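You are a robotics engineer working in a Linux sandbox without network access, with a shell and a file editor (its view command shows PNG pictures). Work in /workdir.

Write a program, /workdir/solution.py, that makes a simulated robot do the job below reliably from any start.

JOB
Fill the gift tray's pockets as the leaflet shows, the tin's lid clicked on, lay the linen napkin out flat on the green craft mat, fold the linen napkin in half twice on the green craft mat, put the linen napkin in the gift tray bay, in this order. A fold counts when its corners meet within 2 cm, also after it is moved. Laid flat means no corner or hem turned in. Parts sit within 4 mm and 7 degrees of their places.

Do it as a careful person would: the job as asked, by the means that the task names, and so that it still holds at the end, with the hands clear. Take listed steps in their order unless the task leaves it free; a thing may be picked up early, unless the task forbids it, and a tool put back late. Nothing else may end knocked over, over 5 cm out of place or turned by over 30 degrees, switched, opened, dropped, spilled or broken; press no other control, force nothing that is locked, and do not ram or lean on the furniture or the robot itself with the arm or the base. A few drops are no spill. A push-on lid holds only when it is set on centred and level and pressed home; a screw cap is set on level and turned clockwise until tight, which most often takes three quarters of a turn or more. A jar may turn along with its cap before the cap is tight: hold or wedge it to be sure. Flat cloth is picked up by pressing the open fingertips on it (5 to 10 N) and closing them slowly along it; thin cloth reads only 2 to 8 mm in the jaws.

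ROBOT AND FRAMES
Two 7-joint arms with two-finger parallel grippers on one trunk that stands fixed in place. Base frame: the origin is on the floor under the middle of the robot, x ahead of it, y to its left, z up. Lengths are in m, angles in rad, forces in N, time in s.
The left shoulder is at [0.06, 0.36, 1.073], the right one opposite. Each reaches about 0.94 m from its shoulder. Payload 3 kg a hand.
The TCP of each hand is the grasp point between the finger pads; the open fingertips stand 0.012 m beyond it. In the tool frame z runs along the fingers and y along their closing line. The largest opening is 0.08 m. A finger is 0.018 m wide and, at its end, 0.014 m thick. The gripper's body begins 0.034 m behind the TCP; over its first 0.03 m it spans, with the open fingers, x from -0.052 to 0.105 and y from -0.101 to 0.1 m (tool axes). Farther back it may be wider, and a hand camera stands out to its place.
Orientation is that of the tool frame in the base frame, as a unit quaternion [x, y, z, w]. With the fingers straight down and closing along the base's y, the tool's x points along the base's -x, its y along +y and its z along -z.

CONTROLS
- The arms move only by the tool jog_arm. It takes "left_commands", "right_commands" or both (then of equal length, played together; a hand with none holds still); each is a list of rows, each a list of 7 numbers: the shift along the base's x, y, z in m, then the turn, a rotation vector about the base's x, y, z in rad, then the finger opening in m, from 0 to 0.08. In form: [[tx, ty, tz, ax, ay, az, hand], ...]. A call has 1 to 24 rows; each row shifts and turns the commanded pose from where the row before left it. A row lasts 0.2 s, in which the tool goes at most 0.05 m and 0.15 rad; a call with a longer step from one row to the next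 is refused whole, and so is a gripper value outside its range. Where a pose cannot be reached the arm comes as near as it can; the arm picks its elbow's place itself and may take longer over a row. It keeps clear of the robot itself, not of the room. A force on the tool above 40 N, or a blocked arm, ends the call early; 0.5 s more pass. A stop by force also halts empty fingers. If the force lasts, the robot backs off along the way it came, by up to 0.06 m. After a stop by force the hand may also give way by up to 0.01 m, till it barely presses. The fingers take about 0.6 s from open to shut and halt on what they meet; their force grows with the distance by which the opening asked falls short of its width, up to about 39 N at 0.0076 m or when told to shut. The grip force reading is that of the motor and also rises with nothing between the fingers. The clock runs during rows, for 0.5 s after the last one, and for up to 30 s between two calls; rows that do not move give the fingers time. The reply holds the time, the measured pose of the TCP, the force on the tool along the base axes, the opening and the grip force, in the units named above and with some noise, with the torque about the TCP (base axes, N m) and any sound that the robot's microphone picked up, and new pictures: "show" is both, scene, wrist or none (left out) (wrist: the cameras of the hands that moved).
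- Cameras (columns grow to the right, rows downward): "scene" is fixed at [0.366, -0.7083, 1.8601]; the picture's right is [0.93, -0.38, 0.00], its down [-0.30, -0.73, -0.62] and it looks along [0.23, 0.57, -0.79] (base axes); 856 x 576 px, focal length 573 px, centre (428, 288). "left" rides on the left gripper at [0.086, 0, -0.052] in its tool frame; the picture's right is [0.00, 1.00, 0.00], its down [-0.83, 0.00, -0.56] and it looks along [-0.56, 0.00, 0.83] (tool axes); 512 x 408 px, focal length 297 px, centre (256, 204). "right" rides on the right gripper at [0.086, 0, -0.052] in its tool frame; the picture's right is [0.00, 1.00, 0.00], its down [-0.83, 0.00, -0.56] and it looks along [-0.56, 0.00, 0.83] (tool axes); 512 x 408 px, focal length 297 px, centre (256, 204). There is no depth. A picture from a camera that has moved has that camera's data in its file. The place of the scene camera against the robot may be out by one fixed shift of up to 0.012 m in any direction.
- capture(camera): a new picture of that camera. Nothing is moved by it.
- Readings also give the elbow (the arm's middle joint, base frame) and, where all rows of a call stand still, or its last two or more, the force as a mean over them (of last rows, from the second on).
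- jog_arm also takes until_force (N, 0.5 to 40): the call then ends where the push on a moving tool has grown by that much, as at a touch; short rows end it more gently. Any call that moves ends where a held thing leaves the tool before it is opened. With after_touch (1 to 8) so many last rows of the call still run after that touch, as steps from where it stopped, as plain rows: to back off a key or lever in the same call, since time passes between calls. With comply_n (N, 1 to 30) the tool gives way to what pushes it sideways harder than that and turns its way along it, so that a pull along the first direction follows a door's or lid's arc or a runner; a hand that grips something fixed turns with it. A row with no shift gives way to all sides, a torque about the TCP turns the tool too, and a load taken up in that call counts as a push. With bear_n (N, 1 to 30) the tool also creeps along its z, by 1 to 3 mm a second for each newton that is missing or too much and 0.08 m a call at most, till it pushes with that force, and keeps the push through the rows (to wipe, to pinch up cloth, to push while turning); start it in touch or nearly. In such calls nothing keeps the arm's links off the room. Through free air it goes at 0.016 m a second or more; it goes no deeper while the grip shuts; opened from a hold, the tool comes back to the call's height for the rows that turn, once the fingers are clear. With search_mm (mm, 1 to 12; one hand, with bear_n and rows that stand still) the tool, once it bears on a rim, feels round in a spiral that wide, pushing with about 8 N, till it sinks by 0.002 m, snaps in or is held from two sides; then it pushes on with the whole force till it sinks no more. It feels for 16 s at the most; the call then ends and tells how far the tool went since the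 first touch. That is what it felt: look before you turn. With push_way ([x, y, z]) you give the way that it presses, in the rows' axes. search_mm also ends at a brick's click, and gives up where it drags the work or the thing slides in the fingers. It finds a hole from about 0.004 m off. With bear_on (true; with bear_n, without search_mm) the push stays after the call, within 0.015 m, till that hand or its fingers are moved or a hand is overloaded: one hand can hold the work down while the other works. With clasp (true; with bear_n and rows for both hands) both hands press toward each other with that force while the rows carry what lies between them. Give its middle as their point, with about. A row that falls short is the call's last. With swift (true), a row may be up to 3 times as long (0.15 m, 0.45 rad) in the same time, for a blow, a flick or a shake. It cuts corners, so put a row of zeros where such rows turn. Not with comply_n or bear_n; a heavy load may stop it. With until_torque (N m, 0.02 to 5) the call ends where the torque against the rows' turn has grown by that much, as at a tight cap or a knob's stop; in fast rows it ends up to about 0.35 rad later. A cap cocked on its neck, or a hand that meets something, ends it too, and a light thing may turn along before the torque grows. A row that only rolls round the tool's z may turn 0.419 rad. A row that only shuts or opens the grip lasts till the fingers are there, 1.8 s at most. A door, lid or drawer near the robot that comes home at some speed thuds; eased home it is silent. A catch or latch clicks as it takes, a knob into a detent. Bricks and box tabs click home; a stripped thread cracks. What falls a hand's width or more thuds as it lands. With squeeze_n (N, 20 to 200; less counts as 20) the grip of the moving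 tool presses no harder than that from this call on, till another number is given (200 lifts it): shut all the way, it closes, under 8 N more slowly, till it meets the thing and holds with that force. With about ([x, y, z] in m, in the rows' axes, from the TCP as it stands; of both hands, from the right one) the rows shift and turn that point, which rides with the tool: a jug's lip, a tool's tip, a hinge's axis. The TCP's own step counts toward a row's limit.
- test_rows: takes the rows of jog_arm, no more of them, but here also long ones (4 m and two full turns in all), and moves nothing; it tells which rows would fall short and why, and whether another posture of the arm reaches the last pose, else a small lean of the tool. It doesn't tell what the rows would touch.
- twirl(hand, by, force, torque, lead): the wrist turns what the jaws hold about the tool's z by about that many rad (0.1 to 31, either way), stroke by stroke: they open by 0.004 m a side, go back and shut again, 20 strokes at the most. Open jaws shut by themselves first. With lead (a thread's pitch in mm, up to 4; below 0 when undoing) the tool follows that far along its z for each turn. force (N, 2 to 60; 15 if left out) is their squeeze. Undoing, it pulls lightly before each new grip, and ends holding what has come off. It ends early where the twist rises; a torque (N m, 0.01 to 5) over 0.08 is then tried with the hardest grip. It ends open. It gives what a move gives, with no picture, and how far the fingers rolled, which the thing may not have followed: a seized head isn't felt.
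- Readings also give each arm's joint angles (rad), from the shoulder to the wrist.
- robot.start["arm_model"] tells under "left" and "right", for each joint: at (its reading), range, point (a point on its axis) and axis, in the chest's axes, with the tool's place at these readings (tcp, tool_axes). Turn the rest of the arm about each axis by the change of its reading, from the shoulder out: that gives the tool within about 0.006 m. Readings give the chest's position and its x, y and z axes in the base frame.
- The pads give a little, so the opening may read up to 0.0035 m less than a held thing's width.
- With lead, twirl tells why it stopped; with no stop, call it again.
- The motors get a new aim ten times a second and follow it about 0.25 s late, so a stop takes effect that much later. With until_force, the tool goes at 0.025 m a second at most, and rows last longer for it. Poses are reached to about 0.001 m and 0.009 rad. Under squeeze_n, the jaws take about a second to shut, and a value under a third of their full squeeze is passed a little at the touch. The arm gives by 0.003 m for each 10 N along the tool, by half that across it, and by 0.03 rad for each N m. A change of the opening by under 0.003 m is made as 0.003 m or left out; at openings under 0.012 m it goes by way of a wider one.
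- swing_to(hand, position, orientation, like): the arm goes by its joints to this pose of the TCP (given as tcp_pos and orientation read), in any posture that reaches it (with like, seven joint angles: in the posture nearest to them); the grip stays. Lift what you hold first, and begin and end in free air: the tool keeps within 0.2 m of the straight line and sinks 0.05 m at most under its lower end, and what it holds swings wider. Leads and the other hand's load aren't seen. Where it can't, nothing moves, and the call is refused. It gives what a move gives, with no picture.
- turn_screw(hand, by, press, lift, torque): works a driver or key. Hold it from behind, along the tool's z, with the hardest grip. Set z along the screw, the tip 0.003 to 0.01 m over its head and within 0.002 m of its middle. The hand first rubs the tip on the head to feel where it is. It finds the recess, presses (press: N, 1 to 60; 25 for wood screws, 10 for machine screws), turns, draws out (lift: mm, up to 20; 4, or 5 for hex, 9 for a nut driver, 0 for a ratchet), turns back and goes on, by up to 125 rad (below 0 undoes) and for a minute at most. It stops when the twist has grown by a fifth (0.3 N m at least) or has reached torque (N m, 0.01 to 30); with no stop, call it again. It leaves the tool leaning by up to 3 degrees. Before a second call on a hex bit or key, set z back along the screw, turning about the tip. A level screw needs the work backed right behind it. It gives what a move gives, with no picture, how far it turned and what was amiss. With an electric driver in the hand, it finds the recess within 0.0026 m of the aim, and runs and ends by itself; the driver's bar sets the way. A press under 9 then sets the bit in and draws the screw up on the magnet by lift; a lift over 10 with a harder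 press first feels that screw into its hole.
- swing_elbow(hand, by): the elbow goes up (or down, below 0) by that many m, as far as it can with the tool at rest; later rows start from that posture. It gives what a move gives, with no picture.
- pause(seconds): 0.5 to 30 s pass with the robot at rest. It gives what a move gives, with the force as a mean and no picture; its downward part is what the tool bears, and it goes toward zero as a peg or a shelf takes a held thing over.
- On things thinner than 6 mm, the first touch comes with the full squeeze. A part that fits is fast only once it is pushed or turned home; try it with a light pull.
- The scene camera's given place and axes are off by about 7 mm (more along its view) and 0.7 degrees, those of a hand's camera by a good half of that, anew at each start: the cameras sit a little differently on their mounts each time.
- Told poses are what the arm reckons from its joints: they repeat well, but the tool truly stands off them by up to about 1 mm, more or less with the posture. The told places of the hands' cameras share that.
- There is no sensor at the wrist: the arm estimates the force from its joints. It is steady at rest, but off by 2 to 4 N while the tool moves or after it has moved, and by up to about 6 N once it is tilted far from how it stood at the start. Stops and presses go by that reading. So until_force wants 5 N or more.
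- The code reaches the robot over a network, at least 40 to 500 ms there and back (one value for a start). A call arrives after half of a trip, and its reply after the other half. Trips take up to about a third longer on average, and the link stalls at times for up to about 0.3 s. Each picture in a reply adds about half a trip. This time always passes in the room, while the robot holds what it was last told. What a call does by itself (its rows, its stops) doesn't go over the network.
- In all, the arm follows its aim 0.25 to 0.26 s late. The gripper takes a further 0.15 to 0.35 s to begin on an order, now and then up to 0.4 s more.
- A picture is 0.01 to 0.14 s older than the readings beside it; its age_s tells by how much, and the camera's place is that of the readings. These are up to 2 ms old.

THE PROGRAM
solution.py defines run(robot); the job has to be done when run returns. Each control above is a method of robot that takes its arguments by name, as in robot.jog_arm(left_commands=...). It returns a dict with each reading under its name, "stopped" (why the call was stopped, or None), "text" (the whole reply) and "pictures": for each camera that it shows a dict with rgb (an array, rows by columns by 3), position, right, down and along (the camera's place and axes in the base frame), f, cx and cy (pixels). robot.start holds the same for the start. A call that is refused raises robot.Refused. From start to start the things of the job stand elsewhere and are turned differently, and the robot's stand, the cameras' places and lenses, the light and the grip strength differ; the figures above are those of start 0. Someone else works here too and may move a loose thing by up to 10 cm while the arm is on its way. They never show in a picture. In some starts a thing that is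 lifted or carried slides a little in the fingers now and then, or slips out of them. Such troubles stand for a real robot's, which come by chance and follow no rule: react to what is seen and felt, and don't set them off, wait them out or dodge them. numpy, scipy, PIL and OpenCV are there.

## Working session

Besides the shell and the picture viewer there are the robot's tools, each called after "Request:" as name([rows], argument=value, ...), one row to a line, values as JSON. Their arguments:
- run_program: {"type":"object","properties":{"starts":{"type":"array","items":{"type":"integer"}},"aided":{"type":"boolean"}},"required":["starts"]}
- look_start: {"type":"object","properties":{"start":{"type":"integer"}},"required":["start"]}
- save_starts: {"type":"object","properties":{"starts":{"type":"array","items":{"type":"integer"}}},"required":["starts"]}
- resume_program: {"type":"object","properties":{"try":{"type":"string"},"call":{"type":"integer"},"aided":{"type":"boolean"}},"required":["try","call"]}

Start 0 reads:
t: 0.0
left_tcp_pos: [0.5045, 0.2239, 1.0019]
left_orientation: [0.0, 1.0, 0.0, 0.0]
left_contact_force: [0.0, 0.0, 0.0]
left_ft_torque: [0.0, 0.0, 0.0]
left_grip_width: 0.08
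left_finger_force: 0.1
left_joint angles: [0.194, -0.157, 0.103, 2.44, 0.021, 0.857, 0.281]
left_elbow: [0.09, 0.3461, 1.3979]
right_tcp_pos: [0.4455, -0.7401, 1.0078]
right_orientation: [0.0, 1.0, 0.0, 0.0]
right_contact_force: [0.0, 0.0, 0.0]
right_ft_torque: [0.0, 0.0, 0.0]
right_grip_width: 0.08
right_finger_force: 0.0
right_joint angles: [-0.731, 0.052, -0.047, 2.176, 0.003, 0.913, -0.78]
right_elbow: [0.1311, -0.4288, 1.3839]
chest position: [-0.0, 0.0001, 1.0731]
chest axes: [[1.0, -0.0002, 0.0], [0.0002, 1.0, 0.0], [0.0, 0.0, 1.0]]
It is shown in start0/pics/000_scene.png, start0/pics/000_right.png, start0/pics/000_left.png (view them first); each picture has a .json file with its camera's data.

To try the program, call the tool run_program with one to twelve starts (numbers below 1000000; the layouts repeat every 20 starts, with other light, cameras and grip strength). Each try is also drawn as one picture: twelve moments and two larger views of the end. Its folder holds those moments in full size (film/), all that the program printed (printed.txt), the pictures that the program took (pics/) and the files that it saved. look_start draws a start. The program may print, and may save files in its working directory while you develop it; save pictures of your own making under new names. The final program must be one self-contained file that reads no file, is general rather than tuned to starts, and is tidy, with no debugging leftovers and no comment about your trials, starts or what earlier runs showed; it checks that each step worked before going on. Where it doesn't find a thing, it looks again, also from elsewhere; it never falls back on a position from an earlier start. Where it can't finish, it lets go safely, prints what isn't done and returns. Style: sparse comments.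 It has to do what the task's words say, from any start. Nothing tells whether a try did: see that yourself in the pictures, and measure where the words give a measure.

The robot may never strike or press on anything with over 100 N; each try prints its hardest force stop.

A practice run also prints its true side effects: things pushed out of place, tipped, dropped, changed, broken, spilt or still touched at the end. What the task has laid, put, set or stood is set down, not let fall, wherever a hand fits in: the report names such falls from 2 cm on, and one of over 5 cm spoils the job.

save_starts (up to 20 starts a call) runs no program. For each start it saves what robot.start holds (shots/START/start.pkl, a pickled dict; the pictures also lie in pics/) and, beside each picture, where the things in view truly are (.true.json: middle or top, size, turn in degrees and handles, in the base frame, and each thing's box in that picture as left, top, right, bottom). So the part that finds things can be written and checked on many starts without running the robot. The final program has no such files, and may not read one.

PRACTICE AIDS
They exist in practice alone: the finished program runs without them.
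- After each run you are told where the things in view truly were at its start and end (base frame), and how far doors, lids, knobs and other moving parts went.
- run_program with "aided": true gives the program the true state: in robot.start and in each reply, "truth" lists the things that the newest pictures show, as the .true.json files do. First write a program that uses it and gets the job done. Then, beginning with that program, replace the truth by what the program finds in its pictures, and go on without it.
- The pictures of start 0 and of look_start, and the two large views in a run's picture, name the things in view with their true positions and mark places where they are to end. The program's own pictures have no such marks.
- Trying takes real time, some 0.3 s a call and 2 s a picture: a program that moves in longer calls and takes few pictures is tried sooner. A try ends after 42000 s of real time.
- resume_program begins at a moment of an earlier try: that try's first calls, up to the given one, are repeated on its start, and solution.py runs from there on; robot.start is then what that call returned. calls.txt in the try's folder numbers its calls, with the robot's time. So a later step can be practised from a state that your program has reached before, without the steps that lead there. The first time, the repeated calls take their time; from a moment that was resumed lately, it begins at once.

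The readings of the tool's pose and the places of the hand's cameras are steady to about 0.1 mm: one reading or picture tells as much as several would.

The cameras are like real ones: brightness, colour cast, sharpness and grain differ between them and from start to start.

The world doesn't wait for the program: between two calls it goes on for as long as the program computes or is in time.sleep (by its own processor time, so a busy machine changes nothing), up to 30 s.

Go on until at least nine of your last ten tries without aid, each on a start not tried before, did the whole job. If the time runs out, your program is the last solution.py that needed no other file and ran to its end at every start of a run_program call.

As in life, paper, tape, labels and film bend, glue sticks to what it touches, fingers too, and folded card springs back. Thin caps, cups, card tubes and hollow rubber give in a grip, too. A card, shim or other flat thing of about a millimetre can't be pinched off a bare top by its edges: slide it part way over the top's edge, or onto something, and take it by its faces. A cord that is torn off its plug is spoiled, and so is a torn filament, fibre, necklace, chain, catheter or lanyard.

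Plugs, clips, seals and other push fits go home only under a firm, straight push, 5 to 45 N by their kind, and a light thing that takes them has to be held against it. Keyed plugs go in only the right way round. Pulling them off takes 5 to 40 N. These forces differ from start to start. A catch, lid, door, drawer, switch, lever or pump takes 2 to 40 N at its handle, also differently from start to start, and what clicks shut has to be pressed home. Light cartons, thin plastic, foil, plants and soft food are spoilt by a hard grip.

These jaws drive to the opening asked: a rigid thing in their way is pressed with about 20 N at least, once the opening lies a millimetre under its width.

```bash
cd /workdir; ls -laR . | head -50; cat start0/pics/*.json; nproc; free -g; python3 -c "import cv2, numpy, scipy; print(cv2.__version__, numpy.__version__, scipy.__version__)"
```

```text
.:
total 16
drwxr-xr-x  4 agent agent 4096 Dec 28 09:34 .
drwxr-xr-x 22 root  root  4096 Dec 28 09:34 ..
drwxr-xr-x  2 agent agent 4096 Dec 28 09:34 pics
drwxr-xr-x  3 agent agent 4096 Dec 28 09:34 start0

./pics:
total 8
drwxr-xr-x 2 agent agent 4096 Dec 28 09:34 .
drwxr-xr-x 4 agent agent 4096 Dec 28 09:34 ..

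./start0:
total 12
drwxr-xr-x 3 agent agent 4096 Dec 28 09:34 .
drwxr-xr-x 4 agent agent 4096 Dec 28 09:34 ..
drwxr-xr-x 2 agent agent 4096 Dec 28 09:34 pics

./start0/pics:
total 1348
drwxr-xr-x 2 agent agent   4096 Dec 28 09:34 .
drwxr-xr-x 3 agent agent   4096 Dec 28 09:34 ..
-rw-r--r-- 1 agent agent    195 Jan  1  1970 000_left.json
-rw-r--r-- 1 agent agent 252731 Jan  1  1970 000_left.png
-rw-r--r-- 1 agent agent    195 Jan  1  1970 000_right.json
-rw-r--r-- 1 agent agent 331290 Jan  1  1970 000_right.png
-rw-r--r-- 1 agent agent    197 Jan  1  1970 000_scene.json
-rw-r--r-- 1 agent agent 770231 Jan  1  1970 000_scene.png
{"position": [0.4176, 0.2236, 1.0546], "right": [0.0003, 1.0, 0.0003], "down": [0.8268, -0.0004, 0.5625], "along": [0.5625, 0.0001, -0.8268], "f": 296.8, "cx": 256.0, "cy": 204.0, "age_s": 0.043}{"position": [0.359, -0.7398, 1.0596], "right": [-0.0005, 1.0, 0.0004], "down": [0.8266, 0.0001, 0.5628], "along": [0.5628, 0.0006, -0.8266], "f": 296.8, "cx": 256.0, "cy": 204.0, "age_s": 0.028}{"position": [0.366, -0.7083, 1.8601], "right": [0.9256, -0.3786, 0.0], "down": [-0.2972, -0.7266, -0.6195], "along": [0.2345, 0.5734, -0.785], "f": 573.1, "cx": 428.0, "cy": 288.0, "age_s": 0.083}2
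               total        used        free      shared  buff/cache   available
Mem:               3           0           3           0           0           3
Swap:              0           0           0
4.12.0 2.3.5 1.16.1
```

View /workdir/start0/pics/000_scene.png

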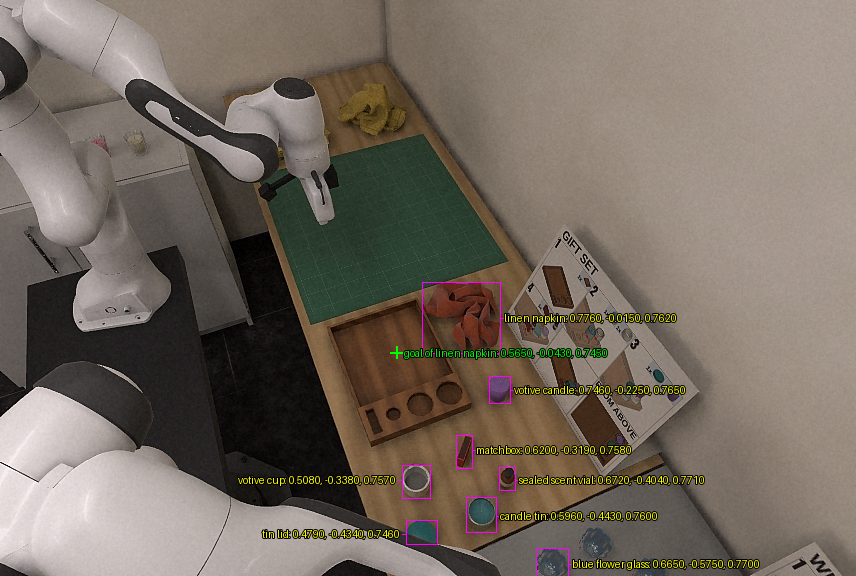

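View /workdir/start0/pics/000_right.png

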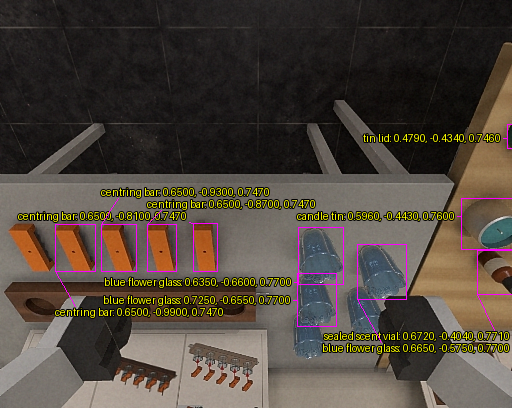

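View /workdir/start0/pics/000_left.png

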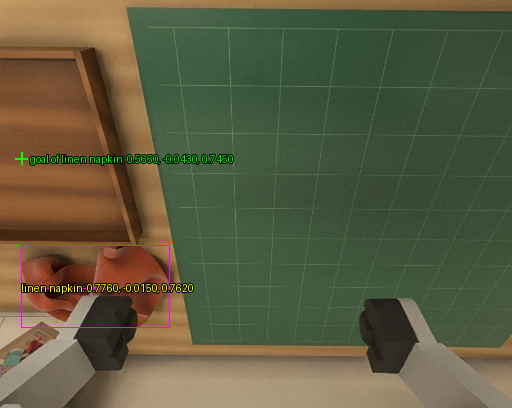

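Request:
save_starts(starts=[0,1,2,3,4,5,6,7,8,9,10,11,12,13,14,15,16,17,18,19])

```text
shots/0: start.pkl, pics/000_scene.true.json, pics/000_right.true.json, pics/000_left.true.json
shots/1: start.pkl, pics/000_scene.true.json, pics/000_right.true.json, pics/000_left.true.json
shots/2: start.pkl, pics/000_scene.true.json, pics/000_right.true.json, pics/000_left.true.json
shots/3: start.pkl, pics/000_scene.true.json, pics/000_right.true.json, pics/000_left.true.json
shots/4: start.pkl, pics/000_scene.true.json, pics/000_right.true.json, pics/000_left.true.json
shots/5: start.pkl, pics/000_scene.true.json, pics/000_right.true.json, pics/000_left.true.json
shots/6: start.pkl, pics/000_scene.true.json, pics/000_right.true.json, pics/000_left.true.json
shots/7: start.pkl, pics/000_scene.true.json, pics/000_right.true.json, pics/000_left.true.json
shots/8: start.pkl, pics/000_scene.true.json, pics/000_right.true.json, pics/000_left.true.json
shots/9: start.pkl, pics/000_scene.true.json, pics/000_right.true.json, pics/000_left.true.json
shots/10: start.pkl, pics/000_scene.true.json, pics/000_right.true.json, pics/000_left.true.json
shots/11: start.pkl, pics/000_scene.true.json, pics/000_right.true.json, pics/000_left.true.json
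shots/12: start.pkl, pics/000_scene.true.json, pics/000_right.true.json, pics/000_left.true.json
shots/13: start.pkl, pics/000_scene.true.json, pics/000_right.true.json, pics/000_left.true.json
shots/14: start.pkl, pics/000_scene.true.json, pics/000_right.true.json, pics/000_left.true.json
shots/15: start.pkl, pics/000_scene.true.json, pics/000_right.true.json, pics/000_left.true.json
shots/16: start.pkl, pics/000_scene.true.json, pics/000_right.true.json, pics/000_left.true.json
shots/17: start.pkl, pics/000_scene.true.json, pics/000_right.true.json, pics/000_left.true.json
shots/18: start.pkl, pics/000_scene.true.json, pics/000_right.true.json, pics/000_left.true.json
shots/19: start.pkl, pics/000_scene.true.json, pics/000_right.true.json, pics/000_left.true.json
```

```bash
cd /workdir; ls shots/0 shots/0/pics; cat shots/0/pics/000_scene.true.json; echo; python3 -c "
import pickle
d=pickle.load(open('shots/0/start.pkl','rb'))
for k,v in d.items():
    if k=='pictures':
        for c,p in v.items(): print(c,{a:(b if a!='rgb' else b.shape) for a,b in p.items()})
    else: print(k,repr(v))
"
```

```text
shots/0:
pics
start.pkl

shots/0/pics:
000_left.json
000_left.png
000_left.true.json
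000_right.json
000_right.png
000_right.true.json
000_scene.json
000_scene.png
000_scene.true.json
{"time_s": 0.0, "things": [{"name": "votive cup", "centre": [0.508, -0.338, 0.757], "size": [0.053, 0.053, 0.034], "yaw": 92.0, "tilt": 0, "foot_top_z": [0.74, 0.774], "box": [402, 465, 430, 498]}, {"name": "candle tin", "centre": [0.596, -0.443, 0.76], "size": [0.052, 0.052, 0.04], "yaw": -38.0, "tilt": 0, "foot_top_z": [0.74, 0.78], "box": [466, 497, 496, 532]}, {"name": "sealed scent vial", "centre": [0.672, -0.404, 0.771], "size": [0.027, 0.027, 0.062], "yaw": 170.0, "tilt": 0, "foot_top_z": [0.74, 0.802], "box": [499, 467, 515, 490]}, {"name": "matchbox", "centre": [0.62, -0.319, 0.758], "size": [0.053, 0.015, 0.036], "yaw": -134.0, "tilt": 0, "foot_top_z": [0.74, 0.776], "box": [456, 435, 472, 468]}, {"name": "votive candle", "centre": [0.746, -0.225, 0.765], "size": [0.044, 0.044, 0.05], "yaw": -175.0, "tilt": 0, "foot_top_z": [0.74, 0.79], "box": [489, 376, 510, 403]}, {"name": "tin lid", "centre": [0.479, -0.434, 0.746], "size": [0.057, 0.057, 0.012], "yaw": 150.0, "tilt": 0, "foot_top_z": [0.74, 0.752], "box": [406, 520, 437, 544]}, {"name": "linen napkin", "centre": [0.776, -0.015, 0.762], "corners": [[0.84, -0.056, 0.741], [0.779, 0.093, 0.751], [0.679, 0.05, 0.756], [0.731, -0.112, 0.745]], "top_z": 0.808, "own_corners": [[0.731, -0.112, 0.745], [0.84, -0.056, 0.741], [0.839, -0.035, 0.75], [0.679, 0.05, 0.756]], "lies_open": 0.22, "box": [422, 282, 500, 353]}, {"name": "green craft mat", "top": [0.685, 0.4, 0.742], "size": [0.58, 0.53], "yaw": -90.0}, {"name": "gift tray bay", "top": [0.565, -0.043, 0.745], "size": [0.216, 0.212], "yaw": -90.0}, {"name": "blue flower glass", "centre": [0.635, -0.66, 0.77], "size": [0.052, 0.049, 0.06], "yaw": -90.0, "tilt": 0,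 "foot_top_z": [0.74, 0.8]}, {"name": "centring bar", "centre": [0.65, -0.81, 0.747], "size": [0.024, 0.076, 0.015], "yaw": -90.0, "tilt": 0, "foot_top_z": [0.74, 0.755]}, {"name": "centring bar", "centre": [0.65, -0.87, 0.747], "size": [0.024, 0.076, 0.015], "yaw": -90.0, "tilt": 0, "foot_top_z": [0.74, 0.755]}, {"name": "blue flower glass", "centre": [0.665, -0.575, 0.77], "size": [0.052, 0.049, 0.06], "yaw": -90.0, "tilt": 0, "foot_top_z": [0.74, 0.8], "box": [536, 548, 568, 576]}, {"name": "blue flower glass", "centre": [0.725, -0.655, 0.77], "size": [0.052, 0.049, 0.06], "yaw": -90.0, "tilt": 0, "foot_top_z": [0.74, 0.8]}, {"name": "centring bar", "centre": [0.65, -0.93, 0.747], "size": [0.024, 0.076, 0.015], "yaw": -90.0, "tilt": 0, "foot_top_z": [0.74, 0.755]}, {"name": "centring bar", "centre": [0.65, -0.99, 0.747], "size": [0.024, 0.076, 0.015], "yaw": -90.0, "tilt": 0, "foot_top_z": [0.74, 0.755]}]}
stopped None
text 't: 0.0\nleft_tcp_pos: [0.5045, 0.2239, 1.0019]\nleft_orientation: [0.0, 1.0, 0.0, 0.0]\nleft_contact_force: [0.0, 0.0, 0.0]\nleft_ft_torque: [0.0, 0.0, 0.0]\nleft_grip_width: 0.08\nleft_finger_force: 0.1\nleft_joint angles: [0.194, -0.157, 0.103, 2.44, 0.021, 0.857, 0.281]\nleft_elbow: [0.09, 0.3461, 1.3979]\nright_tcp_pos: [0.4455, -0.7401, 1.0078]\nright_orientation: [0.0, 1.0, 0.0, 0.0]\nright_contact_force: [0.0, 0.0, 0.0]\nright_ft_torque: [0.0, 0.0, 0.0]\nright_grip_width: 0.08\nright_finger_force: 0.0\nright_joint angles: [-0.731, 0.052, -0.047, 2.176, 0.003, 0.913, -0.78]\nright_elbow: [0.1311, -0.4288, 1.3839]\nchest position: [-0.0, 0.0001, 1.0731]\nchest axes: [[1.0, -0.0002, 0.0], [0.0002, 1.0, 0.0], [0.0, 0.0, 1.0]]'
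t 0.0
left_tcp_pos [0.5045, 0.2239, 1.0019]
left_orientation [0.0, 1.0, 0.0, 0.0]
left_contact_force [0.0, 0.0, 0.0]
left_ft_torque [0.0, 0.0, 0.0]
left_grip_width 0.08
left_finger_force 0.1
left_joint angles [0.194, -0.157, 0.103, 2.44, 0.021, 0.857, 0.281]
left_elbow [0.09, 0.3461, 1.3979]
right_tcp_pos [0.4455, -0.7401, 1.0078]
right_orientation [0.0, 1.0, 0.0, 0.0]
right_contact_force [0.0, 0.0, 0.0]
right_ft_torque [0.0, 0.0, 0.0]
right_grip_width 0.08
right_finger_force 0.0
right_joint angles [-0.731, 0.052, -0.047, 2.176, 0.003, 0.913, -0.78]
right_elbow [0.1311, -0.4288, 1.3839]
chest position [-0.0, 0.0001, 1.0731]
chest axes [[1.0, -0.0002, 0.0], [0.0002, 1.0, 0.0], [0.0, 0.0, 1.0]]
scene {'position': array([ 0.366 , -0.7083,  1.8601]), 'right': array([ 0.9256, -0.3786,  0.    ]), 'down': array([-0.2972, -0.7266, -0.6195]), 'along': array([ 0.2345,  0.5734, -0.785 ]), 'f': 573.1, 'cx': 428.0, 'cy': 288.0, 'age_s': 0.083, 'rgb': (576, 856, 3)}
right {'position': array([ 0.359 , -0.7398,  1.0596]), 'right': array([-5.e-04,  1.e+00,  4.e-04]), 'down': array([8.266e-01, 1.000e-04, 5.628e-01]), 'along': array([ 5.628e-01,  6.000e-04, -8.266e-01]), 'f': 296.8, 'cx': 256.0, 'cy': 204.0, 'age_s': 0.028, 'rgb': (408, 512, 3)}
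left {'position': array([0.4176, 0.2236, 1.0546]), 'right': array([3.e-04, 1.e+00, 3.e-04]), 'down': array([ 8.268e-01, -4.000e-04,  5.625e-01]), 'along': array([ 5.625e-01,  1.000e-04, -8.268e-01]), 'f': 296.8, 'cx': 256.0, 'cy': 204.0, 'age_s': 0.043, 'rgb': (408, 512, 3)}
arm_model {'left': {'at': [0.19303, -0.15621, 0.10315, 2.4398, 0.02094, 0.85731, 0.28082], 'range': [[-2.86234, 2.86234], [-1.72788, 1.72788], [-2.86234, 2.86234], [0.10472, 3.03687], [-2.86234, 2.86234], [-0.57596, 3.12414], [-3.64774, 2.07694]], 'point': [[0.06, 0.36, 0.0], [0.06, 0.36, 0.0], [0.0117, 0.3694, 0.3122], [0.0897, 0.3455, 0.3249], [0.42, 0.2484, 0.136], [0.42, 0.2484, 0.136], [0.5045, 0.224, 0.029]], 'axis': [[0.0, 0.0, -1.0], [0.1919, 0.9814, 0.0], [0.1527, -0.0299, -0.9878], [0.2906, 0.9567, 0.016], [-0.7264, 0.2097, 0.6545], [0.2775, 0.9607, 0.0002], [0.0, -0.0002, 1.0]], 'slides': [False, False, False, False, False, False, False], 'tcp': [0.5045, 0.224, -0.071], 'tool_axes': [[-1.0, 0.0004, 0.0], [0.0004, 1.0, 0.0002], [0.0, 0.0002, -1.0]]}, 'right': {'at': [-0.73129, 0.05236, -0.04712, 2.17608, 0.00314, 0.91298, -0.78069], 'range': [[-2.86234, 2.86234], [-1.72788, 1.72788], [-2.86234, 2.86234], [0.10472, 3.03687], [-2.86234, 2.86234], [-0.57596, 3.12414], [-3.64774, 2.07694]], 'point': [[0.06, -0.36, 0.0], [0.06, -0.36, 0.0], [0.0723, -0.3711, 0.3156], [0.131, -0.4289, 0.3112], [0.383, -0.678, 0.1418], [0.383, -0.678, 0.1418], [0.4456, -0.7399, 0.0348]], 'axis': [[0.0, 0.0, 1.0], [0.6678, 0.7444, 0.0], [0.039, -0.035, 0.9986], [0.702, 0.7121, -0.0025], [0.5625, -0.5567, -0.6113], [0.7034, 0.7108, 0.0], [0.0002, -0.0001, -1.0]], 'slides': [False, False, False, False, False, False, False], 'tcp': [0.4456, -0.7399, -0.0652], 'tool_axes': [[-1.0, -0.0005, -0.0002], [-0.0005, 1.0, -0.0001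], [0.0002, -0.0001, -1.0]]}}
```

```bash
cd /workdir; mkdir -p v; python3 -c "
import pickle,cv2,numpy as np
ims=[]
for s in range(20):
    d=pickle.load(open(f'shots/{s}/start.pkl','rb'))
    im=d['pictures']['scene']['rgb'][:,:,::-1].copy()
    cv2.putText(im,str(s),(10,40),0,1.3,(0,255,255),2)
    ims.append(im)
for k in range(5):
    a=ims[4*k:4*k+4]
    cv2.imwrite(f'v/sc{k}.png',np.vstack([np.hstack(a[:2]),np.hstack(a[2:])]))
"
```

```text
(no output)
```

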